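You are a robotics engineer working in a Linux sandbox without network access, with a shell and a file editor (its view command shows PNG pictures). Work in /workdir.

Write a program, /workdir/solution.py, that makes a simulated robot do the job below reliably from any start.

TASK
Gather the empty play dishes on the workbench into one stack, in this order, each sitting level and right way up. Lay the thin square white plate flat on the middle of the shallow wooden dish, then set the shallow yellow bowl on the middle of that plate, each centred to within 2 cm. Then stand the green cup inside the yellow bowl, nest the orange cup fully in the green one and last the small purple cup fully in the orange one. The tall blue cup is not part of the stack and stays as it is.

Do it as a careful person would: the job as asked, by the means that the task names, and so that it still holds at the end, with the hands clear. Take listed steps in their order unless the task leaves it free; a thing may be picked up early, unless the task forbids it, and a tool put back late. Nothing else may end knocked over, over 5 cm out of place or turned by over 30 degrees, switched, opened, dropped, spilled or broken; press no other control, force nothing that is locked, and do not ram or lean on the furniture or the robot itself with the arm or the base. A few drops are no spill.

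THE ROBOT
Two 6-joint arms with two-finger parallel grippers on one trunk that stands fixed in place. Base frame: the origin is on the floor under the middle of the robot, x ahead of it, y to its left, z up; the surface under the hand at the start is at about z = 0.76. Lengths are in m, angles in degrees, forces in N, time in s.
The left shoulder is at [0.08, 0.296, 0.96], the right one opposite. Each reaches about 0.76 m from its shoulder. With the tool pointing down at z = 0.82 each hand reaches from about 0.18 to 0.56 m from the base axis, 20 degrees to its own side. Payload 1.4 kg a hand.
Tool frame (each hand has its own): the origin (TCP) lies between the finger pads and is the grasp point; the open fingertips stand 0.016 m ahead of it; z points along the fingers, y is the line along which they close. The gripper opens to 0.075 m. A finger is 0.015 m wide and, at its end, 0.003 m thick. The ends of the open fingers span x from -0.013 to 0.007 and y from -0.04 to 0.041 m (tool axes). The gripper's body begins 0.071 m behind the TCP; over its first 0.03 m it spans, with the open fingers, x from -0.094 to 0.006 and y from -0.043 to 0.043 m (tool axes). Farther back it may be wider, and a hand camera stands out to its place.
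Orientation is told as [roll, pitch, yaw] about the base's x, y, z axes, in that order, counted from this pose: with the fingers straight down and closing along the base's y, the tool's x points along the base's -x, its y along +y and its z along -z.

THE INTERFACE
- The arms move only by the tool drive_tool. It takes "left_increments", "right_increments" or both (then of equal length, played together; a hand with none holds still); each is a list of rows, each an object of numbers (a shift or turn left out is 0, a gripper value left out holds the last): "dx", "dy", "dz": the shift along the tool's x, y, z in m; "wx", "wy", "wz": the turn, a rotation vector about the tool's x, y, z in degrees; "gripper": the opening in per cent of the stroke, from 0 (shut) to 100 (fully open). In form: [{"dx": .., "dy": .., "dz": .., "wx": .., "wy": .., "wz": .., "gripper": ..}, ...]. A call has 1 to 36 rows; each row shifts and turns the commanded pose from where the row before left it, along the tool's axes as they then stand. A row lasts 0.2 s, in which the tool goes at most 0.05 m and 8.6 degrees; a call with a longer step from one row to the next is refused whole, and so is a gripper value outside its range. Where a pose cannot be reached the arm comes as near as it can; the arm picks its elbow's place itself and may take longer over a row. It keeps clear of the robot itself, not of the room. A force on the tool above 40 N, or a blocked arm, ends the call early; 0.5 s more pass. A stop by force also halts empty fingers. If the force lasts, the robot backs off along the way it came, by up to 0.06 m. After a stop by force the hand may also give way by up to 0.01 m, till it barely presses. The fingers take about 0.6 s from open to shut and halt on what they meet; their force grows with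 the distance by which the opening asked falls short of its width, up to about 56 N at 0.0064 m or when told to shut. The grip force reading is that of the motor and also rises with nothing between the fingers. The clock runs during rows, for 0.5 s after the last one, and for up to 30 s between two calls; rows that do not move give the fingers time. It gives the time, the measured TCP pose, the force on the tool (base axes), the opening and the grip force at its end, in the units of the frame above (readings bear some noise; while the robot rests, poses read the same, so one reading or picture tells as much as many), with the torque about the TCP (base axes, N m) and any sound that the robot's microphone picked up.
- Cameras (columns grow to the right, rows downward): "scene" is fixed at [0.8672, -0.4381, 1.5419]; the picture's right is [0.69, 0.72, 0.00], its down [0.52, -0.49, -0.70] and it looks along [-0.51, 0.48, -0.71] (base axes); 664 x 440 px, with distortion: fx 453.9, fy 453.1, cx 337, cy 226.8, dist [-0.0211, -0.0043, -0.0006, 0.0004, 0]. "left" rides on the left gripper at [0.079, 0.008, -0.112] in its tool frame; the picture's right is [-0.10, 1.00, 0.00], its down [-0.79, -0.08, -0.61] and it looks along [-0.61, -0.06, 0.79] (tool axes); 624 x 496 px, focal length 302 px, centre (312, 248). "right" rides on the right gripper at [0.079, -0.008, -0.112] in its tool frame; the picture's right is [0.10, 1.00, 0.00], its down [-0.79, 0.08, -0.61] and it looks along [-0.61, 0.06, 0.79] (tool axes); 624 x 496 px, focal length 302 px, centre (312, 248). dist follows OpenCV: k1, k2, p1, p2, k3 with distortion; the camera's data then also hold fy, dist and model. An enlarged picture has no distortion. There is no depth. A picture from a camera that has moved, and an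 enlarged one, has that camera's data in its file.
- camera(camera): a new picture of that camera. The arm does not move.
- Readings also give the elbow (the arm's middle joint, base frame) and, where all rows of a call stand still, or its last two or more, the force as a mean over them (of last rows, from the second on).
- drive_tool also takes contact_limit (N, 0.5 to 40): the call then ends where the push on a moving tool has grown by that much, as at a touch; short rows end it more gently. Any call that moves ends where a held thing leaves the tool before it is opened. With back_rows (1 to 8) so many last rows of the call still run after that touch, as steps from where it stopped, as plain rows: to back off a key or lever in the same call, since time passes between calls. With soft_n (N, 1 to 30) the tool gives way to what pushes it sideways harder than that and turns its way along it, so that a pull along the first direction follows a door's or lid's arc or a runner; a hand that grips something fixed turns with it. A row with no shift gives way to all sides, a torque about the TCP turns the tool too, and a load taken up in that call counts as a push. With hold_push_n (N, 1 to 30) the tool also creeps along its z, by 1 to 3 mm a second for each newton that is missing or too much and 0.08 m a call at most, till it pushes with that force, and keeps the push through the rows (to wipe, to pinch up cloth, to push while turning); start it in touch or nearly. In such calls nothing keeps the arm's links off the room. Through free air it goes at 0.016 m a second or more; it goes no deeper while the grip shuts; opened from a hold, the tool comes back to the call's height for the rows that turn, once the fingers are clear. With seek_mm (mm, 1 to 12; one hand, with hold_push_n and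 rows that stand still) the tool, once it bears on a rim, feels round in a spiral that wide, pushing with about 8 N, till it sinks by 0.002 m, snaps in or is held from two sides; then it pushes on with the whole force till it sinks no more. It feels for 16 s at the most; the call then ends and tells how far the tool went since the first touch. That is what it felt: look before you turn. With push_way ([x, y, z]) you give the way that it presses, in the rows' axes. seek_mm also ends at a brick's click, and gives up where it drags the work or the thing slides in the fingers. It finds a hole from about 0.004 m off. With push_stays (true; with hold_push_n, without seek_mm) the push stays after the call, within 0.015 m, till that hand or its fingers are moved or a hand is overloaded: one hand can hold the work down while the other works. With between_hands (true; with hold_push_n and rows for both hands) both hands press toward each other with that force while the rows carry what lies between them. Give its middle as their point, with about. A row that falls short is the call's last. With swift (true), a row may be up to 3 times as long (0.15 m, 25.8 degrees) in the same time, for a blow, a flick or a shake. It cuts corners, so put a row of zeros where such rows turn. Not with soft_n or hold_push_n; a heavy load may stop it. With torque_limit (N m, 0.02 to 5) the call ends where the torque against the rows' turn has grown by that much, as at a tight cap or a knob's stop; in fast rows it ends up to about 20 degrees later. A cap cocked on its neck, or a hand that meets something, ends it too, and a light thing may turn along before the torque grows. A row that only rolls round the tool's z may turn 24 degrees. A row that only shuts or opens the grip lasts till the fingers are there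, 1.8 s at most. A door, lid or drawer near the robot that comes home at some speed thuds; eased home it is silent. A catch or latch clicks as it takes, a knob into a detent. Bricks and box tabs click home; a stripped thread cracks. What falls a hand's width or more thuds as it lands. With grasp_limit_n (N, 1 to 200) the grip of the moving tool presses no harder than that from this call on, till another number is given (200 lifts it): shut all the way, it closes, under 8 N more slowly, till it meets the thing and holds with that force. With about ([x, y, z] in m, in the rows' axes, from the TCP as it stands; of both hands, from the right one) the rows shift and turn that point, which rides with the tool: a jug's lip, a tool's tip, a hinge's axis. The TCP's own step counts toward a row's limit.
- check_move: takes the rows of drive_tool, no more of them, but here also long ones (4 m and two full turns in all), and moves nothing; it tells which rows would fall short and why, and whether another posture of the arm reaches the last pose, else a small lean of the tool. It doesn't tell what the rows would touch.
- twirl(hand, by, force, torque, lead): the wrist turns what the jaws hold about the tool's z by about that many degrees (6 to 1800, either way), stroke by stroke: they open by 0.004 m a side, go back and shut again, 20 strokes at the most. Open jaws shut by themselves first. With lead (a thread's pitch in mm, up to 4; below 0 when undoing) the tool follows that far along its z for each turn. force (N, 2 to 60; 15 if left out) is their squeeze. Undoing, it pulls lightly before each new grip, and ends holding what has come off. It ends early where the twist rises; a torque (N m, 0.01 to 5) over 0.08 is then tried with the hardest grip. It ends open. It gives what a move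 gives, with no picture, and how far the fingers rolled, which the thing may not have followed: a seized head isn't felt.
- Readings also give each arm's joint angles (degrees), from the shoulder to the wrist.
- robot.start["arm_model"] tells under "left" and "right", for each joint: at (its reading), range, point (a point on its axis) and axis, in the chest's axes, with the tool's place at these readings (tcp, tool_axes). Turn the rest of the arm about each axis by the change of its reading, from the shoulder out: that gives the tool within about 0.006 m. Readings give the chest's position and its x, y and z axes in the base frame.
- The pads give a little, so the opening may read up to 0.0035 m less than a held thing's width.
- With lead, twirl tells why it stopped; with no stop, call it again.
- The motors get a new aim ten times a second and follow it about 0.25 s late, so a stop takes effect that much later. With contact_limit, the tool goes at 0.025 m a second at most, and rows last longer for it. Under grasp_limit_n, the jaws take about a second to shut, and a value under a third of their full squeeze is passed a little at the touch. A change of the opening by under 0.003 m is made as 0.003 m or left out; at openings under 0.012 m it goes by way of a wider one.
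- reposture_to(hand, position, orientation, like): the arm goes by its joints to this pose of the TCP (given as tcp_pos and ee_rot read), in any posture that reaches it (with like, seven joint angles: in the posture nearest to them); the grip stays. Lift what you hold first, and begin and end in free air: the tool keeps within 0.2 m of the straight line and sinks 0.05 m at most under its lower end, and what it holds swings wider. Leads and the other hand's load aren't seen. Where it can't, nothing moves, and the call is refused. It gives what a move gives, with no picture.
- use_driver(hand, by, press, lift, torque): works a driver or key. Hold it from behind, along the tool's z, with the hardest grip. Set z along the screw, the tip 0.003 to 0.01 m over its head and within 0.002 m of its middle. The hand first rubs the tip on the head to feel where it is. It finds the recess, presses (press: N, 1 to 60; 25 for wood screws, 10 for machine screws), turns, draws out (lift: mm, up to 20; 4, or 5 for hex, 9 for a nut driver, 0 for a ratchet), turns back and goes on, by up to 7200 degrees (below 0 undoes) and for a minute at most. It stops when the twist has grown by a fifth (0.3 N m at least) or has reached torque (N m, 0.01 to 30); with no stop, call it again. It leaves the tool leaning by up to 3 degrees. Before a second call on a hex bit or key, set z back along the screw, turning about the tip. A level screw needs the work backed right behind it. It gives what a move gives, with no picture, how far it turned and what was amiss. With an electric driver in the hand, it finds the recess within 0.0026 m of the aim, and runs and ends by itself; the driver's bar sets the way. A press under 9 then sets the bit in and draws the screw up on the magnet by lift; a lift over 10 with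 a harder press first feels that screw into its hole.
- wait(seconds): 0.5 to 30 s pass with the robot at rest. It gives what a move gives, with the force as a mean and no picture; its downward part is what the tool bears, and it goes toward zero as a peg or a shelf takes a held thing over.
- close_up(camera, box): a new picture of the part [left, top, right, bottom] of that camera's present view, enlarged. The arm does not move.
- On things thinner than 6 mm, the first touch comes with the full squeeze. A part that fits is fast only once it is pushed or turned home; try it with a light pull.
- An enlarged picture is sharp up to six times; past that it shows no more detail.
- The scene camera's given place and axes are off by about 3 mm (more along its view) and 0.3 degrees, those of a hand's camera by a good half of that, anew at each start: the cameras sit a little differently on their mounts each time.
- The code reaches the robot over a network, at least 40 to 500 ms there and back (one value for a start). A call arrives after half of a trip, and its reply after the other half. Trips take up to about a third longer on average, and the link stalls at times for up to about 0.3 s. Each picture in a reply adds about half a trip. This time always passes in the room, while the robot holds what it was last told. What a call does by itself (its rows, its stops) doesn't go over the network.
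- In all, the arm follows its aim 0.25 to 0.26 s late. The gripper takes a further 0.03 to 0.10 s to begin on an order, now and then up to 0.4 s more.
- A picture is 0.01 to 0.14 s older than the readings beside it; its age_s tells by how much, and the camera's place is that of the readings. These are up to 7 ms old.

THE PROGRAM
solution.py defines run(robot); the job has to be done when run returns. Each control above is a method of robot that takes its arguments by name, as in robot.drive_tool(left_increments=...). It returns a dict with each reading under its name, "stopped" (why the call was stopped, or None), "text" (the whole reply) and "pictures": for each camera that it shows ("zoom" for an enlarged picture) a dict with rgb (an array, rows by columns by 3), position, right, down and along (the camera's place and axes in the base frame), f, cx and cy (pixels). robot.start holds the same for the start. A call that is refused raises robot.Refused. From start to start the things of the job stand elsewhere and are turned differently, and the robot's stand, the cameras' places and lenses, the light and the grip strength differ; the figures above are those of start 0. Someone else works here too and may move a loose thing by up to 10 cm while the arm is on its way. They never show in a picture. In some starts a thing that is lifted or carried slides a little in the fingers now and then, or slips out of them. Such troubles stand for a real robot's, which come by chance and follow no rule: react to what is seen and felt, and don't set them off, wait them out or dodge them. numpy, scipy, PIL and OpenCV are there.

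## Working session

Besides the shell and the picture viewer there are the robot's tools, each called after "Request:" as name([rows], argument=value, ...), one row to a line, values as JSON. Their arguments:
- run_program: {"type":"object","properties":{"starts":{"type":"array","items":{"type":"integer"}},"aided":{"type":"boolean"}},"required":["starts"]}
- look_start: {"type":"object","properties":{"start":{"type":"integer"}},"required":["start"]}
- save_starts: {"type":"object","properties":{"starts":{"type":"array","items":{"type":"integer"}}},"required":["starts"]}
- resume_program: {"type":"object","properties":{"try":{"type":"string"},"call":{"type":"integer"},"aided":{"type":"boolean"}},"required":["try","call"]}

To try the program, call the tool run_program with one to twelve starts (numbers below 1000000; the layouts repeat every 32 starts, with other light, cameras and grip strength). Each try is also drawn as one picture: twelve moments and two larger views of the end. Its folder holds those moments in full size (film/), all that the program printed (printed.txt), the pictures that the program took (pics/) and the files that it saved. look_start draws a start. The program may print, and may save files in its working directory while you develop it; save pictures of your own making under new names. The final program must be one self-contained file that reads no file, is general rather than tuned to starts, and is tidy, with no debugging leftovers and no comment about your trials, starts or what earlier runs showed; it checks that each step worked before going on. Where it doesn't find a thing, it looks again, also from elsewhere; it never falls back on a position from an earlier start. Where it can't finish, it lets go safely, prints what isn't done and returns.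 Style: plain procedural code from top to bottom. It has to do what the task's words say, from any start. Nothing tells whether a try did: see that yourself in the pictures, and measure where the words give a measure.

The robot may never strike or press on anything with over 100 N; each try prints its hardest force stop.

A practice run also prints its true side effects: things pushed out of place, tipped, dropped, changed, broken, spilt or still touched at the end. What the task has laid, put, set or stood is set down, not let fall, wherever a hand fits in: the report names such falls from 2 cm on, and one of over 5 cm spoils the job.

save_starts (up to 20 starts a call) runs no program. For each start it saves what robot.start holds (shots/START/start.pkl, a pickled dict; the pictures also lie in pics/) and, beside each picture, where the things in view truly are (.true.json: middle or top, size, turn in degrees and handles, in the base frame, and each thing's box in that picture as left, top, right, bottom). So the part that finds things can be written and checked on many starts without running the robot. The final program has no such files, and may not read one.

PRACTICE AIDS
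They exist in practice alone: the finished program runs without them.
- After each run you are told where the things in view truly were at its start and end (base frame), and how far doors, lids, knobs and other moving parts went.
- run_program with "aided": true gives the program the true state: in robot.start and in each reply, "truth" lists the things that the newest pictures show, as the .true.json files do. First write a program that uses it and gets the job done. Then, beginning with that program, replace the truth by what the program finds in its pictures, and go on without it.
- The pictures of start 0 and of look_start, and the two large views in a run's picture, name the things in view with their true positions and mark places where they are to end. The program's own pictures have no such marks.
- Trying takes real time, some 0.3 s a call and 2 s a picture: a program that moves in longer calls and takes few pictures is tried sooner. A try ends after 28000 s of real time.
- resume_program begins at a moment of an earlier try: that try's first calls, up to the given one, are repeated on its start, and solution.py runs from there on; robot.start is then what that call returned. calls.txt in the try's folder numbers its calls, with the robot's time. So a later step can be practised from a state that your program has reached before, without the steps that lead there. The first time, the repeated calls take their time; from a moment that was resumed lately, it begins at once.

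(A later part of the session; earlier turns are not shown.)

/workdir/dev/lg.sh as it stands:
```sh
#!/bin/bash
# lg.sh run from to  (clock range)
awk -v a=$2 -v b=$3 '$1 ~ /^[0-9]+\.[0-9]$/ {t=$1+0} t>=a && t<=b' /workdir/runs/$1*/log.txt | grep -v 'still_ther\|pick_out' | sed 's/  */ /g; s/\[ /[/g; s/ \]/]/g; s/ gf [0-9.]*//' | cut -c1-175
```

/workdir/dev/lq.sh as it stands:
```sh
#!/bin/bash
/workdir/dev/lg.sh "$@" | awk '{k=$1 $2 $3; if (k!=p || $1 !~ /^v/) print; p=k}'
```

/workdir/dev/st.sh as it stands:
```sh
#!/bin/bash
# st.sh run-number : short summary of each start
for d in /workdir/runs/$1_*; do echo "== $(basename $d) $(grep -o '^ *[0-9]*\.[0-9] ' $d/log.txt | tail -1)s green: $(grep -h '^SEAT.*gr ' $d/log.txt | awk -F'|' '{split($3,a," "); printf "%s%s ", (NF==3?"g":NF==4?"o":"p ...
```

Request:
run_program(starts=[102,103,104,105,222,238,13,221], aided=true)

```text
start 102: the program ran to its end; ended at 364 s after 191 calls; force stops 0; side effects: none; picture: runs/044_start102/film.png
truly, at the start (base frame, m): art tile middle [0.6, -0.3, 0.862], turned 90.0 degrees; coin dish middle [0.562, 0.05, 0.766], turned 113.0 degrees; bubble trough middle [0.592, 0.337, 0.781], turned -159.0 degrees; big nesting cup middle [0.465, 0.34, 0.79], turned 88.0 degrees; bubble cup top [0.592, 0.337, 0.764], turned -159.0 degrees; middle nesting cup middle [0.416, 0.054, 0.788], turned 160.0 degrees; nest cup top [0.465, 0.34, 0.764], turned 88.0 degrees; small nesting cup middle [0.428, 0.251, 0.786], turned 13.0 degrees; nest cup top [0.416, 0.054, 0.764], turned 160.0 degrees; plastic cup middle [0.6, -0.3, 0.81], turned 90.0 degrees
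truly, at the end (base frame, m): art tile middle [0.558, 0.053, 0.766], turned 103.0 degrees; coin dish middle [0.562, 0.05, 0.766], turned 113.0 degrees; bubble trough middle [0.558, 0.051, 0.789], turned 129.0 degrees; big nesting cup middle [0.558, 0.051, 0.807], turned 126.0 degrees; bubble cup top [0.558, 0.051, 0.772], turned 129.0 degrees; middle nesting cup middle [0.559, 0.052, 0.809], turned 133.0 degrees; nest cup top [0.557, 0.05, 0.781], turned 126.0 degrees; small nesting cup middle [0.559, 0.053, 0.811], turned 50.0 degrees; nest cup top [0.558, 0.051, 0.784], turned 133.0 degrees
truly, parts that move: cell tester test button slides from 0 (shut) to 3 (open) mm: -0 at the start, -0 to -0 on the way, -0 at the end; circuit board contact flap turns from 0 (shut) to 115 (open) degrees: -0 at the start, -0 to -0 on the way, -0 at the end; cell tester contact flap turns from 0 (shut) to 115 (open) degrees: -0 at the start, -0 to -0 on the way, -0 at the end; disc polisher lid turns from 0 (shut) to 100 (open) degrees: -0 at the start, -0 to -0 on the way, -0 at the end; disc polisher crank turns from 0 (shut) to 360 (open) degrees: 0 at the start, 0 to 0 on the way, 0 at the end; orange bench drawer slides from 0 (shut) to 400 (open) mm: 0 at the start, 0 to 0 on the way, 0 at the end; toy safe number button slides from 0 (shut) to 3 (open) mm: -0 at the start, -0 to -0 on the way, -0 at the end; counting coin bank reset button slides from 0 (shut) to 3 (open) mm: -0 at the start, -0 to -0 on the way, -0 at the end
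308s v53 Trying again: the green is not where it was.
363s v61 The stack is complete.

start 103: the program ran to its end; ended at 364 s after 205 calls; force stops 0; side effects: none; picture: runs/044_start103/film.png
truly, at the start (base frame, m): art tile middle [0.5, -0.25, 0.862], turned 90.0 degrees; coin dish middle [0.46, -0.084, 0.766], turned 90.0 degrees; bubble trough middle [0.479, 0.067, 0.781], turned -67.0 degrees; big nesting cup middle [0.331, 0.151, 0.79], turned 25.0 degrees; bubble cup top [0.479, 0.067, 0.764], turned -67.0 degrees; middle nesting cup middle [0.315, -0.09, 0.788], turned 138.0 degrees; nest cup top [0.331, 0.151, 0.764], turned 25.0 degrees; small nesting cup middle [0.317, 0.033, 0.786], turned 2.0 degrees; nest cup top [0.315, -0.09, 0.764], turned 138.0 degrees; plastic cup middle [0.5, -0.25, 0.81], turned 90.0 degrees; rechargeable cell middle [0.597, -0.345, 0.791], turned -90.0 degrees; game disc middle [0.64, 0.066, 0.791], turned -90.0 degrees; disc stand middle [0.64, 0.066, 0.778], turned 90.0 degrees; circuit board contact flap middle [0.66, -0.452, 0.83], turned to -0.0 degrees (shut 0.0, open 115.0)
truly, at the end (base frame, m): art tile middle [0.463, -0.093, 0.766], turned 95.0 degrees; coin dish middle [0.46, -0.084, 0.766], turned 90.0 degrees; bubble trough middle [0.464, -0.095, 0.789], turned -44.0 degrees; big nesting cup middle [0.464, -0.095, 0.807], turned 10.0 degrees; bubble cup top [0.464, -0.095, 0.772], turned -44.0 degrees; middle nesting cup middle [0.464, -0.096, 0.809], turned 63.0 degrees; nest cup top [0.464, -0.095, 0.78], turned 10.0 degrees; small nesting cup middle [0.464, -0.095, 0.811], turned -25.0 degrees; nest cup top [0.464, -0.096, 0.784], turned 63.0 degrees; plastic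 cup middle [0.501, -0.251, 0.81], turned 90.0 degrees
truly, parts that move: circuit board contact flap turns from 0 (shut) to 115 (open) degrees: -0 at the start, -0 to -0 on the way, -0 at the end; disc polisher lid turns from 0 (shut) to 100 (open) degrees: -0 at the start, -0 to -0 on the way, -0 at the end; counting coin bank reset button slides from 0 (shut) to 3 (open) mm: -0 at the start, -0 to -0 on the way, -0 at the end; cell tester contact flap turns from 0 (shut) to 115 (open) degrees: -0 at the start, -0 to -0 on the way, -0 at the end; cell tester test button slides from 0 (shut) to 3 (open) mm: -0 at the start, -0 to -0 on the way, -0 at the end; disc polisher crank turns from 0 (shut) to 360 (open) degrees: 0 at the start, 0 to 0 on the way, -0 at the end; orange bench drawer slides from 0 (shut) to 400 (open) mm: 0 at the start, 0 to 0 on the way, 0 at the end
364s v67 The stack is complete.

start 104: the program ran to its end; ended at 510 s after 241 calls; force stops 0; side effects: none; picture: runs/044_start104/film.png
truly, at the start (base frame, m): art tile middle [0.6, -0.2, 0.862], turned 90.0 degrees; coin dish middle [0.534, 0.059, 0.766], turned 13.0 degrees; bubble trough middle [0.598, 0.389, 0.781], turned -162.0 degrees; big nesting cup middle [0.442, 0.508, 0.79], turned -49.0 degrees; bubble cup top [0.598, 0.389, 0.764], turned -162.0 degrees; middle nesting cup middle [0.452, 0.352, 0.788], turned -173.0 degrees; nest cup top [0.442, 0.508, 0.764], turned -49.0 degrees; small nesting cup middle [0.543, 0.273, 0.786], turned 90.0 degrees; nest cup top [0.452, 0.352, 0.764], turned -173.0 degrees; plastic cup middle [0.6, -0.2, 0.81], turned 90.0 degrees; rechargeable cell middle [0.697, -0.295, 0.791], turned -90.0 degrees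; cell tester test button middle [0.71, -0.2, 0.789], slid to -0.0 (shut 0.0, open 0.003); rechargeable cell middle [0.739, -0.295, 0.791], turned -90.0 degrees; circuit board contact flap middle [0.76, -0.402, 0.83], turned to -0.0 degrees (shut 0.0, open 115.0); cell rack middle [0.76, -0.295, 0.769], turned -90.0 degrees; cell tester middle [0.75, -0.2, 0.798], turned -90.0 degrees
truly, at the end (base frame, m): art tile middle [0.538, 0.067, 0.766], turned 95.0 degrees; coin dish middle [0.534, 0.059, 0.766], turned 13.0 degrees; bubble trough middle [0.541, 0.082, 0.789], turned 162.0 degrees; big nesting cup middle [0.541, 0.082, 0.807], turned -55.0 degrees; bubble cup top [0.541, 0.082, 0.772], turned 162.0 degrees; middle nesting cup middle [0.542, 0.083, 0.809], turned -131.0 degrees; nest cup top [0.541, 0.081, 0.78], turned -55.0 degrees; small nesting cup middle [0.542, 0.082, 0.811], turned 95.0 degrees; nest cup top [0.542, 0.082, 0.784], turned -131.0 degrees
truly, parts that move: cell tester test button slides from 0 (shut) to 3 (open) mm: -0 at the start, -0 to -0 on the way, -0 at the end; circuit board contact flap turns from 0 (shut) to 115 (open) degrees: -0 at the start, -0 to -0 on the way, -0 at the end; disc polisher lid turns from 0 (shut) to 100 (open) degrees: -0 at the start, -0 to -0 on the way, -0 at the end; toy safe number button slides from 0 (shut) to 3 (open) mm: -0 at the start, -0 to -0 on the way, -0 at the end; cell tester contact flap turns from 0 (shut) to 115 (open) degrees: -0 at the start, -0 to -0 on the way, -0 at the end; disc polisher crank turns from 0 (shut) to 360 (open) degrees: 0 at the start, 0 to 0 on the way, 0 at the end; orange bench drawer slides from 0 (shut) to 400 (open) mm: 0 at the start, 0 to 0 on the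 way, 0 at the end
510s v80 Not done: the bowl is off the middle.

start 105: the program ran to its end; ended at 466 s after 240 calls; force stops 0; side effects: none; picture: runs/044_start105/film.png
truly, at the start (base frame, m): art tile middle [0.55, -0.25, 0.862], turned 90.0 degrees; coin dish middle [0.53, -0.009, 0.766], turned 162.0 degrees; bubble trough middle [0.554, 0.225, 0.781], turned 170.0 degrees; big nesting cup middle [0.428, 0.395, 0.79], turned -7.0 degrees; bubble cup top [0.554, 0.225, 0.764], turned 170.0 degrees; middle nesting cup middle [0.392, 0.166, 0.788], turned 35.0 degrees; nest cup top [0.428, 0.395, 0.764], turned -7.0 degrees; small nesting cup middle [0.367, 0.296, 0.786], turned -4.0 degrees; nest cup top [0.392, 0.166, 0.764], turned 35.0 degrees; plastic cup middle [0.55, -0.25, 0.81], turned 90.0 degrees; rechargeable cell middle [0.647, -0.345, 0.791], turned -90.0 degrees; game disc middle [0.69, 0.276, 0.791], turned -90.0 degrees
truly, at the end (base frame, m): art tile middle [0.524, -0.017, 0.766], turned 79.0 degrees; coin dish middle [0.53, -0.009, 0.766], turned 162.0 degrees; bubble trough middle [0.535, -0.035, 0.789], turned 130.0 degrees; big nesting cup middle [0.534, -0.034, 0.807], turned 40.0 degrees; bubble cup top [0.535, -0.035, 0.772], turned 130.0 degrees; middle nesting cup middle [0.533, -0.035, 0.809], turned -6.0 degrees; nest cup top [0.535, -0.035, 0.781], turned 40.0 degrees; small nesting cup middle [0.532, -0.035, 0.811], turned -112.0 degrees; nest cup top [0.533, -0.035, 0.785], turned -6.0 degrees
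truly, parts that move: disc polisher lid turns from 0 (shut) to 100 (open) degrees: -0 at the start, -0 to -0 on the way, -0 at the end; disc polisher crank turns from 0 (shut) to 360 (open) degrees: 0 at the start, 0 to 0 on the way, 0 at the end; counting coin bank reset button slides from 0 (shut) to 3 (open) mm: -0 at the start, -0 to -0 on the way, -0 at the end; cell tester test button slides from 0 (shut) to 3 (open) mm: -0 at the start, -0 to -0 on the way, -0 at the end; cell tester contact flap turns from 0 (shut) to 115 (open) degrees: -0 at the start, -0 to -0 on the way, -0 at the end; orange bench drawer slides from 0 (shut) to 400 (open) mm: 0 at the start, 0 to 0 on the way, 0 at the end; toy safe number button slides from 0 (shut) to 3 (open) mm: -0 at the start, -0 to -0 on the way, -0 at the end; yellow bench drawer slides from 0 (shut) to 400 (open) mm: 0 at the start, 0 to 0 on the way, 0 at the end
272s v54 Trying again: the orange is not where it was.
465s v84 Not done: the bowl is off the middle.

start 222: the program ran to its end; ended at 485 s after 218 calls; force stops 0; side effects: none; picture: runs/044_start222/film.png
truly, at the start (base frame, m): art tile middle [0.6, -0.25, 0.862], turned 90.0 degrees; coin dish middle [0.559, -0.088, 0.766], turned -3.0 degrees; bubble trough middle [0.599, 0.193, 0.781], turned -11.0 degrees; big nesting cup middle [0.488, 0.325, 0.79], turned 70.0 degrees; bubble cup top [0.599, 0.193, 0.764], turned -11.0 degrees; middle nesting cup middle [0.424, -0.091, 0.788], turned 80.0 degrees; nest cup top [0.488, 0.325, 0.764], turned 70.0 degrees; small nesting cup middle [0.414, 0.191, 0.786], turned 13.0 degrees; nest cup top [0.424, -0.091, 0.764], turned 80.0 degrees; plastic cup middle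 [0.6, -0.25, 0.81], turned 90.0 degrees
truly, at the end (base frame, m): art tile middle [0.554, -0.084, 0.766], turned 75.0 degrees; coin dish middle [0.559, -0.088, 0.766], turned -3.0 degrees; bubble trough middle [0.552, -0.085, 0.789], turned -77.0 degrees; big nesting cup middle [0.552, -0.084, 0.807], turned 101.0 degrees; bubble cup top [0.552, -0.085, 0.772], turned -77.0 degrees; middle nesting cup middle [0.553, -0.083, 0.809], turned 24.0 degrees; nest cup top [0.552, -0.085, 0.781], turned 101.0 degrees; small nesting cup middle [0.552, -0.081, 0.81], turned -4.0 degrees; nest cup top [0.553, -0.083, 0.784], turned 24.0 degrees
truly, parts that move: cell tester test button slides from 0 (shut) to 3 (open) mm: -0 at the start, -0 to -0 on the way, -0 at the end; circuit board contact flap turns from 0 (shut) to 115 (open) degrees: -0 at the start, -0 to -0 on the way, -0 at the end; cell tester contact flap turns from 0 (shut) to 115 (open) degrees: -0 at the start, -0 to -0 on the way, -0 at the end; disc polisher crank turns from 0 (shut) to 360 (open) degrees: 0 at the start, 0 to 0 on the way, 0 at the end; disc polisher lid turns from 0 (shut) to 100 (open) degrees: -0 at the start, -0 to -0 on the way, -0 at the end; orange bench drawer slides from 0 (shut) to 400 (open) mm: 0 at the start, 0 to 0 on the way, 0 at the end; toy safe number button slides from 0 (shut) to 3 (open) mm: -0 at the start, -0 to -0 on the way, -0 at the end
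316s v48 Trying again: the orange is not where it was.
483s v71 The stack is complete.

start 238: the program ran to its end; ended at 411 s after 210 calls; force stops 0; side effects: none; picture: runs/044_start238/film.png
truly, at the start (base frame, m): art tile middle [0.212, -0.566, 0.862], turned 45.0 degrees; coin dish middle [0.395, -0.344, 0.766], turned 77.0 degrees; bubble trough middle [0.585, -0.199, 0.781], turned -36.0 degrees; big nesting cup middle [0.492, -0.035, 0.79], turned -26.0 degrees; bubble cup top [0.585, -0.199, 0.764], turned -36.0 degrees; middle nesting cup middle [0.318, -0.198, 0.788], turned 3.0 degrees; nest cup top [0.492, -0.035, 0.764], turned -26.0 degrees; small nesting cup middle [0.401, -0.136, 0.786], turned -73.0 degrees; nest cup top [0.318, -0.198, 0.764], turned 3.0 degrees; plastic cup middle [0.212, -0.566, 0.81], turned 45.0 degrees; cell tester test button middle [0.29, -0.643, 0.789], slid to -0.0 (shut 0.0, open 0.003); rechargeable cell middle [0.214, -0.701, 0.791], turned -135.0 degrees; cell tester contact flap middle [0.347, -0.7, 0.84], turned to -0.0 degrees (shut 0.0, open 115.0); rechargeable cell middle [0.243, -0.731, 0.791], turned -135.0 degrees; cell tester middle [0.318, -0.672, 0.798], turned -135.0 degrees; disc polisher crank middle [0.442, -0.562, 0.822], turned to 0.0 degrees (shut 0.0, open 360.0)
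truly, at the end (base frame, m): art tile middle [0.391, -0.349, 0.766], turned 85.0 degrees; coin dish middle [0.394, -0.344, 0.766], turned 77.0 degrees; bubble trough middle [0.385, -0.352, 0.789], turned -138.0 degrees; big nesting cup middle [0.385, -0.352, 0.807], turned 125.0 degrees; middle nesting cup middle [0.385, -0.351, 0.809], turned -106.0 degrees; small nesting cup middle [0.385, -0.351, 0.811], turned -163.0 degrees; plastic cup middle [0.212, -0.566, 0.81], turned 45.0 degrees; cell tester contact flap middle [0.347, -0.7, 0.84], turned to -0.0 degrees (shut 0.0, open 115.0); cell tester test button middle [0.29, -0.643, 0.789], slid to -0.0 (shut 0.0, open 0.003); rechargeable cell middle [0.214, -0.701, 0.791], turned -135.0 degrees; rechargeable cell middle [0.243, -0.731, 0.791], turned -135.0 degrees; cell tester middle [0.318, -0.672, 0.798], turned -135.0 degrees; disc polisher crank middle [0.442, -0.562, 0.822], turned to 0.0 degrees (shut 0.0, open 360.0); rechargeable cell middle [0.273, -0.761, 0.791], turned -135.0 degrees; circuit board contact flap middle [0.183, -0.822, 0.83], turned to -0.0 degrees (shut 0.0, open 115.0); cell rack middle [0.258, -0.746, 0.769], turned -135.0 degrees
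truly, parts that move: cell tester test button slides from 0 (shut) to 3 (open) mm: -0 at the start, -0 to -0 on the way, -0 at the end; cell tester contact flap turns from 0 (shut) to 115 (open) degrees: -0 at the start, -0 to -0 on the way, -0 at the end; disc polisher crank turns from 0 (shut) to 360 (open) degrees: 0 at the start, 0 to 0 on the way, 0 at the end; disc polisher lid turns from 0 (shut) to 100 (open) degrees: -0 at the start, -0 to -0 on the way, -0 at the end; orange bench drawer slides from 0 (shut) to 400 (open) mm: 0 at the start, 0 to 0 on the way, 0 at the end; circuit board contact flap turns from 0 (shut) to 115 (open) degrees: -0 at the start, -0 to -0 on the way, -0 at the end; toy safe number button slides from 0 (shut) to 3 (open) mm: -0 at the start, -0 to -0 on the way, -0 at the end
411s v74 The stack is complete.

start 13: the program ran to its end; ended at 550 s after 276 calls; force stops 0; side effects: none; picture: runs/044_start13/film.png
truly, at the start (base frame, m): art tile middle [0.6, -0.3, 0.862], turned 90.0 degrees; coin dish middle [0.595, -0.114, 0.766], turned 1.0 degrees; bubble trough middle [0.6, 0.189, 0.781], turned 90.0 degrees; big nesting cup middle [0.499, 0.367, 0.79], turned 66.0 degrees; bubble cup top [0.6, 0.189, 0.764], turned 90.0 degrees; middle nesting cup middle [0.427, -0.051, 0.788], turned -120.0 degrees; nest cup top [0.499, 0.367, 0.764], turned 66.0 degrees; small nesting cup middle [0.5, 0.075, 0.786], turned 51.0 degrees; nest cup top [0.427, -0.051, 0.764], turned -120.0 degrees; plastic cup middle [0.6, -0.3, 0.81], turned 90.0 degrees
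truly, at the end (base frame, m): art tile middle [0.599, -0.117, 0.766], turned -170.0 degrees; coin dish middle [0.595, -0.114, 0.766], turned 1.0 degrees; bubble trough middle [0.608, -0.118, 0.789], turned 135.0 degrees; big nesting cup middle [0.608, -0.118, 0.807], turned 5.0 degrees; middle nesting cup middle [0.608, -0.116, 0.809], turned -69.0 degrees; small nesting cup middle [0.608, -0.115, 0.811], turned 21.0 degrees
truly, parts that move: cell tester test button slides from 0 (shut) to 3 (open) mm: -0 at the start, -0 to -0 on the way, -0 at the end; disc polisher crank turns from 0 (shut) to 360 (open) degrees: 0 at the start, 0 to 0 on the way, 0 at the end; cell tester contact flap turns from 0 (shut) to 115 (open) degrees: -0 at the start, -0 to -0 on the way, -0 at the end; disc polisher lid turns from 0 (shut) to 100 (open) degrees: -0 at the start, -0 to -0 on the way, -0 at the end; orange bench drawer slides from 0 (shut) to 400 (open) mm: 0 at the start, 0 to 0 on the way, 0 at the end; toy safe number button slides from 0 (shut) to 3 (open) mm: -0 at the start, -0 to -0 on the way, -0 at the end
403s v57 Trying again: the right arm was stopped: stopped in row 2 (right hand): the arm was blocked (hand on something outside); the commanded pose is now the measured one.
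549s v81 The stack is complete.

start 221: the program ran to its end; ended at 582 s after 319 calls; force stops 0; side effects: none; picture: runs/044_start221/film.png
truly, at the start (base frame, m): art tile middle [0.6, -0.2, 0.862], turned 90.0 degrees; coin dish middle [0.633, -0.042, 0.766], turned -62.0 degrees; bubble trough middle [0.661, 0.323, 0.781], turned 0.0 degrees; big nesting cup middle [0.466, 0.274, 0.79], turned 54.0 degrees; bubble cup top [0.661, 0.323, 0.764], turned 0.0 degrees; middle nesting cup middle [0.426, -0.017, 0.788], turned -35.0 degrees; nest cup top [0.466, 0.274, 0.764], turned 54.0 degrees; small nesting cup middle [0.406, 0.155, 0.786], turned 95.0 degrees; nest cup top [0.426, -0.017, 0.764], turned -35.0 degrees; plastic cup middle [0.6, -0.2, 0.81], turned 90.0 degrees
truly, at the end (base frame, m): art tile middle [0.63, -0.044, 0.766], turned 110.0 degrees; coin dish middle [0.635, -0.041, 0.766], turned -62.0 degrees; bubble trough middle [0.659, -0.036, 0.788], turned -11.0 degrees; big nesting cup middle [0.657, -0.037, 0.806], turned -18.0 degrees; bubble cup top [0.659, -0.036, 0.772], turned -11.0 degrees; middle nesting cup middle [0.657, -0.038, 0.808], turned 6.0 degrees; nest cup top [0.66, -0.036, 0.78], turned -18.0 degrees; small nesting cup middle [0.655, -0.039, 0.81], turned 83.0 degrees
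truly, parts that move: disc polisher lid turns from 0 (shut) to 100 (open) degrees: -0 at the start, -0 to -0 on the way, -0 at the end; disc polisher crank turns from 0 (shut) to 360 (open) degrees: 0 at the start, 0 to 0 on the way, 0 at the end; counting coin bank reset button slides from 0 (shut) to 3 (open) mm: -0 at the start, -0 to -0 on the way, -0 at the end; cell tester test button slides from 0 (shut) to 3 (open) mm: -0 at the start, -0 to -0 on the way, -0 at the end; cell tester contact flap turns from 0 (shut) to 115 (open) degrees: -0 at the start, -0 to -0 on the way, -0 at the end; orange bench drawer slides from 0 (shut) to 400 (open) mm: 0 at the start, 0 to 0 on the way, 0 at the end; toy safe number button slides from 0 (shut) to 3 (open) mm: -0 at the start, -0 to -0 on the way, -0 at the end; toy safe door turns from 0 (shut) to 110 (open) degrees: 0 at the start, 0 to 0 on the way, 0 at the end
582s v97 Not done: the bowl is off the middle; the cups lean by 7 degrees.
```

```bash
cd /workdir/dev; ./st.sh 044; grep -n 'SEAT\|Trying' ../runs/044_start105/log.txt | head -30; grep -n 'SEAT\|Trying' ../runs/044_start221/log.txt | head -30; grep -n 'SEAT\|Trying' ../runs/044_start104/log.txt | head -30
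```

```text
== 044_start102  362.8 s green: g1.6/1d o1.7/2d o1.8/2d p1.8/2d 
pl 5/5mm 0.0/0d | bo 1/2mm 0.0/0d | gr 0/0mm 1.8/2d | or 1/1mm 1.8/2d z0 | pu 1/1mm 1.8/2d z0
== 044_start103  363.9 s green: g1.5/1d o6.6/6d o0.9/1d p0.9/1d 
pl 9/9mm 0.0/0d | bo 5/2mm 0.0/0d | gr 0/0mm 0.9/1d | or 1/1mm 0.9/1d z0 | pu 1/1mm 0.9/1d z0
== 044_start104  509.5 s green: g3.7/3d o5.2/5d o6.0/7d o0.8/1d p0.8/1d 
pl 10/9mm 0.0/0d | bo 16/15mm 0.0/0d | gr 0/0mm 0.8/1d | or 1/1mm 0.8/1d z0 | pu 2/1mm 0.8/1d z0
== 044_start105  465.3 s green: g4.0/3d g2.3/1d g2.4/1d o4.6/4d o2.1/1d p2.6/1d 
pl 9/10mm 0.0/0d | bo 22/21mm 0.0/0d | gr 1/1mm 2.6/1d | or 1/1mm 2.6/1d z-0 | pu 1/1mm 2.6/1d z0
== 044_start13  549.1 s green: g7.7/7d g3.3/2d o2.3/2d p2.0/1d 
pl 6/5mm 0.0/0d | bo 9/9mm 0.0/0d | gr 0/0mm 2.0/1d | or 1/2mm 2.0/1d z0 | pu 2/1mm 2.0/1d z0
== 044_start221  581.9 s green: g6.7/7d g1.8/2d o4.2/4d o4.3/5d o5.2/5d o7.1/7d p6.8/7d 
pl 5/6mm 0.0/0d | bo 29/30mm 0.0/0d | gr 2/2mm 6.8/7d | or 1/1mm 6.8/7d z0 | pu 2/2mm 6.8/7d z0
== 044_start222  482.8 s green: g4.2/4d g1.7/1d g1.7/1d o2.3/2d p2.2/2d 
pl 7/6mm 0.0/0d | bo 1/2mm 0.0/0d | gr 1/1mm 2.2/2d | or 1/1mm 2.2/2d z0 | pu 1/2mm 2.2/2d z0
== 044_start238  410.6 s green: g4.1/4d g0.1/1d o4.6/5d o1.2/2d p1.2/2d 
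pl 4/6mm 0.0/0d | bo 9/7mm 0.0/0d | gr 0/0mm 1.2/2d | or 2/1mm 1.2/2d z0 | pu 0/0mm 1.2/2d z0
81:SEAT pl 9/10mm 0.0/0d
153:SEAT pl 10/10mm 0.0/0d | bo 5/6mm 0.0/0d
229:SEAT pl 9/10mm 0.0/0d | bo 7/5mm 0.0/0d | gr 1/1mm 4.0/3d
272:SEAT pl 9/10mm 0.0/0d | bo 6/5mm 0.0/0d | gr 1/1mm 2.3/1d
286:Trying again: the orange is not where it was.
298:SEAT pl 9/10mm 0.0/0d | bo 6/5mm 0.0/0d | gr 1/1mm 2.4/1d
368:SEAT pl 9/10mm 0.0/0d | bo 6/5mm 0.0/0d | gr 1/1mm 4.6/4d | or 0/0mm 4.6/4d z0
425:SEAT pl 9/10mm 0.0/0d | bo 21/21mm 0.0/0d | gr 1/1mm 2.1/1d | or 1/2mm 2.1/1d z0
512:SEAT pl 9/10mm 0.0/0d | bo 22/21mm 0.0/0d | gr 1/1mm 2.6/1d | or 1/1mm 2.6/1d z-0 | pu 1/1mm 2.6/1d z0
78:SEAT pl 7/7mm 0.0/0d
142:SEAT pl 6/8mm 0.0/0d | bo 2/3mm 0.0/0d
184:SEAT pl 6/8mm 0.0/0d | bo 2/3mm 0.0/0d
267:SEAT pl 6/8mm 0.0/0d | bo 7/8mm 0.0/0d | gr 2/2mm 6.7/7d
316:SEAT pl 6/8mm 0.0/0d | bo 16/17mm 0.0/0d | gr 0/1mm 1.8/2d
394:SEAT pl 6/8mm 0.0/0d | bo 17/18mm 0.0/0d | gr 1/1mm 4.2/4d | or 1/2mm 4.2/4d z0
447:SEAT pl 6/8mm 0.0/0d | bo 21/22mm 0.0/0d | gr 1/2mm 4.3/5d | or 1/2mm 4.3/5d z0
512:SEAT pl 5/6mm 0.0/0d | bo 28/29mm 0.0/0d | gr 1/2mm 5.2/5d | or 1/1mm 5.2/5d z-0
569:SEAT pl 5/6mm 0.0/0d | bo 29/30mm 0.0/0d | gr 2/2mm 7.1/7d | or 1/2mm 7.1/7d z0
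646:SEAT pl 5/6mm 0.0/0d | bo 29/30mm 0.0/0d | gr 2/2mm 6.8/7d | or 1/1mm 6.8/7d z0 | pu 2/2mm 6.8/7d z0
94:SEAT pl 10/9mm 0.0/0d
171:SEAT pl 11/9mm 0.0/0d | bo 4/4mm 0.0/0d
267:SEAT pl 11/9mm 0.0/0d | bo 5/5mm 0.0/0d | gr 1/1mm 3.7/3d
342:SEAT pl 11/9mm 0.0/0d | bo 5/5mm 0.0/0d | gr 1/1mm 5.2/5d | or 0/1mm 5.2/5d z0
393:SEAT pl 11/9mm 0.0/0d | bo 14/14mm 0.0/0d | gr 1/1mm 6.0/7d | or 1/1mm 6.0/7d z-0
452:SEAT pl 10/9mm 0.0/0d | bo 16/15mm 0.0/0d | gr 0/0mm 0.8/1d | or 1/0mm 0.8/1d z-0
545:SEAT pl 10/9mm 0.0/0d | bo 16/15mm 0.0/0d | gr 0/0mm 0.8/1d | or 1/1mm 0.8/1d z0 | pu 2/1mm 0.8/1d z0
```

```bash
cd /workdir/dev; ./lq.sh 044_start105 60 200
```

```text
 61.1 lay_plate:touch_down l rows 5 at [497.6 23.7 839.5] miss [-0.5 1.1 -1.9] F [0.4 0. 1.] open 3.0 q [-25 40 88 13 -24 -16] 
 62.9 lay_plate:touch_down l rows 5 at [498.3 23.8 831.3] miss [0.7 0.1 0.8] F [1.2 0.2 1.9] open 3.0 q [-25 41 88 12 -24 -16] 
 64.6 lay_plate:touch_down l rows 5 at [499.9 21.3 829.2] miss [1.6 -2.5 6.9] F [0.6 0.4 3.7] open 3.0 q [-25 41 89 10 -24 -16] 
 error left [-7.2 16.7 -9.1] [2. 5.3 0.9]
 66.2 lay_plate:drive l rows 4 at [496.5 23.2 849.] miss [-0.5 -0.1 -2.1] F [1.4 -0.3 -2.4] open 3.0 q [-25 40 89 12 -24 -16] 
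 v023 watch_plat plate a 0.99 s 0.87 dp [6.8 -3.4 0.1] dr [0.5 0.6 0.6] | true [533. -16. 811.] tilt 62 err [-3.9 1.2 -0.5]
 error left [-0.4 12.7 -8.4] [2.5 5.9 1.5]
 v023 watch_plat dish a 0.63 s 0.91 dp [-0. 0.1 0.3] dr [0.1 0.1 -0.] | true [530. -9. 766.] tilt 0 err [-4.3 -0.2 -0.2]
 68.2 lay_plate:reach l rows 3 at [495.2 23.5 847.] miss [-1.8 0.1 -1.2] F [5.4 -2.5 -1.4] open 3.0 q [-25 39 92 10 -25 -15] 
 69.4 lay_plate:reach l rows 2 at [496.9 23. 848.2] miss [-0.1 -0.4 0.] F [3.8 -2.7 -1.3] open 3.0 q [-25 39 92 10 -25 -15] 
 70.9 lay_plate:drive l rows 4 at [497.6 24. 843.9] miss [0.6 0.6 2.7] F [-1.6 -0.3 1.8] open 3.0 q [-25 39 92 9 -25 -15] 
 72.0 let_plate_down:grip l rows 2 at [497.6 24. 842.9] miss [0.6 0.6 1.7] F [-1.8 0.6 2.] open 3.7 q [-25 39 92 9 -25 -15] 
 73.2 let_plate_down:grip l rows 2 at [497.6 24. 842.9] miss [0.6 0.6 1.7] F [-2.8 0.6 1.5] open 3.9 q [-25 39 92 9 -25 -15] 
 74.9 let_plate_down:grip l rows 3 at [497.6 24.1 842.8] miss [0.6 0.7 1.6] F [-2.8 0.4 1.1] open 13.8 q [-25 39 92 9 -25 -15] 
 76.3 let_plate_down:drive l rows 3 at [496.2 18. 842.9] miss [1.6 0.2 2.7] F [0.9 0.5 1.7] open 13.6 q [-25 39 92 8 -24 -16] 
 78.0 let_plate_down:grip l rows 5 at [496. 18. 842.] miss [1.4 0.2 1.8] F [-1.7 1.5 0.8] open 49.7 q [-25 39 92 8 -24 -16] 
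 81.2 let_plate_down:drive l rows 12 at [501.2 31.9 809.4] miss [-0.1 -1.6 1.7] F [-0.3 -0.9 1.6] open 49.7 q [-24 43 94 4 -25 -14] 
 82.5 let_plate_down:reach l rows 3 at [500.8 33.6 803.6] miss [-0.5 0.1 -1.1] F [-0.1 -0.2 1.5] open 49.7 q [-23 44 94 3 -26 -14] 
 85.0 let_plate_down:drive l rows 9 at [512.8 61.3 806.5] miss [-0.4 0.3 -0.2] F [-1.3 -0.1 -2.1] open 49.7 q [-19 44 94 5 -28 -11] 
 86.8 let_plate_down:drive l rows 5 at [514.7 65.8 854.5] miss [-0.4 0.2 -2.2] F [0.7 -0.1 -2.1] open 49.7 q [-19 39 90 14 -29 -10] 
 94.7 park:travel l rows 36 at [340. 511.2 1057.2] miss [53.7 -15.2 -11.6] F [2.4 1.3 1.3] open 49.7 q [40 1 87 63 -9 -1] 
 96.7 park:travel l rows 6 at [286.5 526.3 1073.9] miss [0.2 -0.1 5.1] F [2.8 2. 1.2] open 49.7 q [47 -4 87 69 -7 0] 
SEAT pl 9/10mm 0.0/0d
 106.5 pinch_vessel:travel l rows 32 at [476. 204. 867.9] miss [-2.2 -2.6 -1.7] F [0.6 -0.7 1.] open 29.7 q [-24 26 101 32 12 51] 
 v026 sight bowl a 0.87 s 0.94 dp [-5. 3.1 -4.8] dr [-0. 2.3 1.6] | true [554. 225. 781.] tilt 0 err [-7.2 4.9 -5.4]
 error left [0.3 9.5 -6.6] [2.5 3.6 1.5]
 109.4 pinch_vessel:reach l rows 5 at [501.6 214.6 827.] miss [-1.1 0.1 -0.1] F [-4.9 1.2 0.7] open 29.7 q [-21 34 98 27 11 55] 
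 v027 sight bowl a 0.88 s 0.91 dp [3.1 3.4 -1.6] dr [0.2 -0.7 1.] | true [554. 225. 781.] tilt 0 err [-0.1 5.1 -2.1]
 error left [-2. 6.2 -4.3] [2.4 4.3 1.5]
 111.7 pinch_vessel:reach l rows 5 at [504.9 214.1 799.9] miss [2.2 -0.3 0.8] F [0. -1. 1.5] open 29.7 q [-20 38 100 21 11 55] 
 112.9 pinch_vessel:reach l rows 2 at [501.9 215.2 797.6] miss [-0.8 0.8 -1.5] F [1.7 -1.1 -0.7] open 29.7 q [-20 38 101 21 11 55] 
 v028 sight bowl a 0.87 s 0.89 dp [1.3 -3. 0.3] dr [-0.4 0.2 16.4] | true [554. 225. 781.] tilt 0 err [-1.6 -1. -0.2]
 error left [-3.3 8.9 -4.8] [2.8 4.2 1.5]
 114.6 pinch_vessel:reach l rows 2 at [502.1 214.3 799.8] miss [-0.6 -0.1 0.7] F [-2.8 1.6 0.4] open 29.7 q [-20 38 100 21 11 55] 
 116.3 pinch_vessel:grip l rows 5 at [503.2 214.1 800.4] miss [0.5 -0.3 1.3] F [-4.1 2.4 1.4] open 4.1 q [-20 38 100 21 11 55] 
 118.0 take_vessel:drive l rows 5 at [500.7 214.2 822.4] miss [-2.5 0.1 -3.] F [-0.3 1.2 -2.6] open 4.1 q [-20 35 98 26 10 54] 
 v029 check_hold bowl a 0.92 s 0.77 dp [-1.2 -0.3 -0.1] dr [0.5 1.3 0.] | true [552. 224. 801.] tilt 2 err [-4.4 2.4 0.9]
 122.8 stack_vessel:travel l rows 17 at [393.7 67.6 837.6] miss [1. 1.4 0.1] F [-0.3 0.4 2.4] open 4.1 q [-43 20 120 14 3 81] 
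 v030 check_hold bowl a 0.86 s 0.77 dp [0.2 -0.5 -0.3] dr [1.3 0.1 -0.3] | true [443. 44. 814.] tilt 2 err [-9.2 -5.8 4.1]
 v030 sight plate a 0.99 s 0.45 dp [-6.7 -11.2 0.8] dr [0.2 0.3 1.3] | true [524. -17. 766.] tilt 0 err [-10.9 -10.7 0.8]
 error left [5.1 23. -6.6] [2.6 3.8 0.3]
 127.0 stack_vessel:travel l rows 11 at [480.4 12.8 834.2] miss [0.7 -0.5 2.] F [0.7 -0.6 0.4] open 4.1 q [-42 39 90 24 3 80] 
 v031 check_hold bowl a 0.79 s 0.77 dp [0.5 -1.2 -0.9] dr [-0.2 0.1 0.5] | true [520. -26. 812.] tilt 1 err [0.9 7.5 3.]
 v031 sight plate a 0.77 s 0.56 dp [3. 2.3 -6.9] dr [-0.2 -0. -0.3] | true [524. -17. 766.] tilt 0 err [-1.2 2.8 -6.9]
 error left [1.9 20.2 0.4] [2.8 3.8 0.6]
 130.3 stack_vessel:reach l rows 3 at [478.2 11.3 826.6] miss [-1.4 -2.3 0.4] F [-0.7 0.3 0.6] open 4.1 q [-42 41 91 22 2 80] 
 131.4 stack_vessel:reach l rows 2 at [480.5 14.1 826.6] miss [0.9 0.5 0.4] F [1.3 -2. -1.2] open 4.1 q [-42 41 91 21 2 81] 
 v032 check_hold bowl a 0.78 s 0.78 dp [0.6 -0.3 -0.2] dr [-0.2 0.5 0.2] | true [523. -22. 797.] tilt 1 err [-1.3 5.9 10.9]
 v032 sight plate a 0.86 s 0.49 dp [1.2 -0. 0.7] dr [0. -0. -0.2] | true [524. -17. 766.] tilt 0 err [-3. 0.5 0.7]
 error left [0.6 20.1 -0.4] [2.7 3.8 0.8]
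 134.4 stack_vessel:reach l rows 2 at [479.3 14.7 819.6] miss [0.1 1. -0.3] F [-1.3 0.2 2.3] open 4.1 q [-42 41 92 20 2 81] 
 136.2 set_down:touch_down l rows 5 at [481.9 12.2 816.9] miss [2.6 -2.5 6.3] F [-1.4 0.3 2.6] open 4.1 q [-42 42 92 18 2 81] 
 137.7 set_down:drive l rows 4 at [478. 15.2 822.] miss [-1.3 0.5 -3.9] F [-0.6 1.3 -2.1] open 4.1 q [-42 41 92 21 2 81] 
 139.1 set_down:drive l rows 3 at [479.7 13.9 819.3] miss [0.4 -0.8 2.4] F [-1.4 0.6 1.5] open 4.1 q [-42 41 92 20 2 81] 
 140.4 stack_vessel:let_go l rows 2 at [479.8 14.2 819.3] miss [0.5 -0.5 2.4] F [-0.7 -0.1 1.7] open 30.1 q [-41 41 92 20 2 81] 
 142.3 stack_vessel:let_go l rows 6 at [480.7 13.8 859.4] miss [0.9 -0.4 0.1] F [3.3 -2.1 -0.6] open 30.1 q [-41 37 88 27 2 81] 
 150.3 park:travel l rows 36 at [349. 499.8 1042.1] miss [62.7 -26.6 -26.7] F [1.7 0.9 0.8] open 30.1 q [32 1 90 62 -4 11] 
 152.6 park:travel l rows 8 at [282.7 525.5 1069.3] miss [-3.6 -0.9 0.5] F [0.9 1.3 1.3] open 30.1 q [46 -5 90 69 -5 -1] 
SEAT pl 10/10mm 0.0/0d | bo 5/6mm 0.0/0d
 161.0 pinch_vessel:travel l rows 26 at [435. 461.5 877.1] miss [-0.7 1.1 -2.5] F [-3. -1.8 -0.1] open 30.1 q [31 32 89 60 -40 89] 
 v035 sight green a 0.46 s 1.00 dp [8.8 8.4 -13.6] dr [11.9 -4.8 10.4] | true [428. 395. 790.] tilt 0 err [4.7 5.1 -14.3]
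 error left [-1.3 -3.9 -2.] [-2.2 4.5 0.6]
 163.8 pinch_vessel:reach l rows 4 at [457.2 420.1 848.8] miss [1.2 -0.9 1.7] F [-0.2 -1. 1.7] open 30.1 q [26 33 94 48 -36 83] 
 v036 sight green a 0.89 s 0.97 dp [1.4 -0.3 1.7] dr [-0.3 -0.2 1.] | true [428. 395. 790.] tilt 0 err [-0.9 2.9 1.7]
 error left [-2.5 -4. -3.7] [-1.9 4.7 0.6]
 166.1 pinch_vessel:reach l rows 5 at [455.9 421.6 818.3] miss [-0.1 0.5 -0.8] F [-0.6 -0.4 2.3] open 30.1 q [26 36 96 43 -37 82] 
 v037 sight green a 0.88 s 0.89 dp [-0.9 2.5 0.1] dr [-0.2 0.2 20.7] | true [428. 395. 790.] tilt 0 err [-3. 5.7 0.1]
 error left [-1.6 -6.8 -3.7] [-1.6 4.6 0.6]
 167.8 pinch_vessel:reach l rows 2 at [454.4 419.1 817.6] miss [-1.7 -2. -1.4] F [-2.8 -2.3 -0.7] open 30.1 q [26 36 96 44 -37 83] 
 168.9 pinch_vessel:reach l rows 2 at [459.2 423.5 820.8] miss [3.1 2.4 1.8] F [4.6 2.9 -1.] open 30.1 q [27 36 95 43 -37 83] 
 170.1 pinch_vessel:reach l rows 2 at [456.3 420.7 818.9] miss [0.2 -0.4 -0.1] F [1.1 1.2 0.9] open 30.1 q [27 36 96 43 -37 83] 
 172.4 pinch_vessel:grip l rows 5 at [454.1 419.5 818.4] miss [-2. -1.6 -0.6] F [-1.7 -1.4 1.] open 3.7 q [27 36 96 44 -37 83] 
 174.2 take_vessel:drive l rows 5 at [452.8 417.9 841.6] miss [-1.3 -1.6 -1.8] F [0. 0.4 -2.8] open 3.7 q [27 34 94 48 -37 83] 
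 v038 check_hold green a 0.97 s 0.82 dp [-3.3 -2.9 2.2] dr [-2.3 2.5 21.1] | true [424. 393. 815.] tilt 4 err [-1.7 2.1 0.4]
 181.7 stack_vessel:travel l rows 31 at [492.7 107. 886.7] miss [1.4 1.3 0.3] F [0.5 0.1 3.] open 3.7 q [-26 24 102 16 12 -14] 
 v039 check_hold green a 0.98 s 0.82 dp [0. -0.3 0.1] dr [-0.1 -0.2 0.4] | true [497. 87. 850.] tilt 4 err [-7. -16.5 8.2]
 v039 sight bowl a 0.32 s 0.52 dp [5.4 -4.6 -10.2] dr [7.6 -2.8 0.8] | true [523. -23. 789.] tilt 0 err [0.6 -6.3 -10.9]
 error left [3.5 9.4 -9.1] [2. 4.3 0.7]
 186.7 stack_vessel:travel l rows 13 at [521.7 16.2 882.1] miss [-0.2 1.6 0.8] F [0.1 -0.2 1.] open 3.7 q [-35 39 78 26 15 -23] 
 v040 check_hold green a 0.96 s 0.83 dp [-0.3 -0.3 -0.1] dr [-0.1 0.2 -0.2] | true [522. -19. 851.] tilt 2 err [-3.1 -1.7 2.7]
 v040 sight bowl a 0.86 s 0.71 dp [-1.8 -2.5 2.4] dr [-0.1 1.1 14.2] | true [523. -23. 789.] tilt 0 err [-5.2 -1.4 1.9]
 error left [3.2 11.5 -11.3] [2.2 3.2 0.8]
 188.8 stack_vessel:reach l rows 2 at [520.5 16. 870.3] miss [-1.6 1.2 -5.1] F [-5.2 4. -0.8] open 3.7 q [-35 41 76 27 14 -24] 
 189.9 stack_vessel:reach l rows 2 at [521.4 14.9 873.3] miss [-0.7 0.1 -2.1] F [-0.3 1.8 -3.8] open 3.7 q [-35 41 76 27 14 -23] 
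 191.1 stack_vessel:reach l rows 2 at [522.6 14. 875.5] miss [0.5 -0.8 0.1] F [4.4 -2.4 -1.2] open 3.7 q [-35 41 76 27 14 -24] 
 v041 check_hold green a 0.94 s 0.83 dp [0.1 -0.1 -0.3] dr [-0.2 0.1 -0.4] | true [522. -23. 845.] tilt 1 err [-2.1 0.3 1.7]
 v041 sight bowl a 0.83 s 0.76 dp [0.4 -0.3 1.3] dr [0. 0.4 17.9] | true [523. -23. 789.] tilt 0 err [-3.3 0.8 0.8]
 error left [2.1 11.7 -12.5] [2.3 2.8 0.8]
 193.7 stack_vessel:reach l rows 5 at [523.6 13.8 849.8] miss [1.6 -0.8 4.6] F [-0.8 -0.2 1.2] open 3.7 q [-35 42 79 22 14 -24] 
 195.0 stack_vessel:reach l rows 2 at [522.5 14.6 844.8] miss [0.5 -0. -0.4] F [2.2 -2.7 0.3] open 3.7 q [-35 43 78 23 14 -24] 
 v042 check_hold green a 0.96 s 0.57 dp [-1.3 0.3 0.5] dr [-0.2 -0.1 -0.4] | true [521. -25. 817.] tilt 0 err [-3. 3.4 -0.3]
 v042 sight bowl a 0.86 s 0.67 dp [1.4 1.1 -2.1] dr [-0.3 -0.1 0.7] | true [523. -23. 789.] tilt 0 err [-2.5 2.3 -2.6]
 error left [0.8 10.2 -10.2] [2.5 2.9 0.8]
 197.4 ease_into_bowl:reach l rows 4 at [521.8 13.3 842.] miss [-0.7 -1.5 1.9] F [-0.1 -0.4 1.4] open 3.7 q [-35 43 79 21 13 -23] 
 198.6 ease_into_bowl:reach l rows 2 at [522.1 15.4 838.7] miss [-0.4 0.6 -1.4] F [-7. 4.4 -0.4] open 3.7 q [-35 44 79 21 13 -23] 
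 199.7 ease_into_bowl:reach l rows 2 at [524.1 16. 841.4] miss [1.6 1.2 1.3] F [3.1 -2.2 -1.4] open 3.7 q [-35 44 79 21 14 -23] 
```

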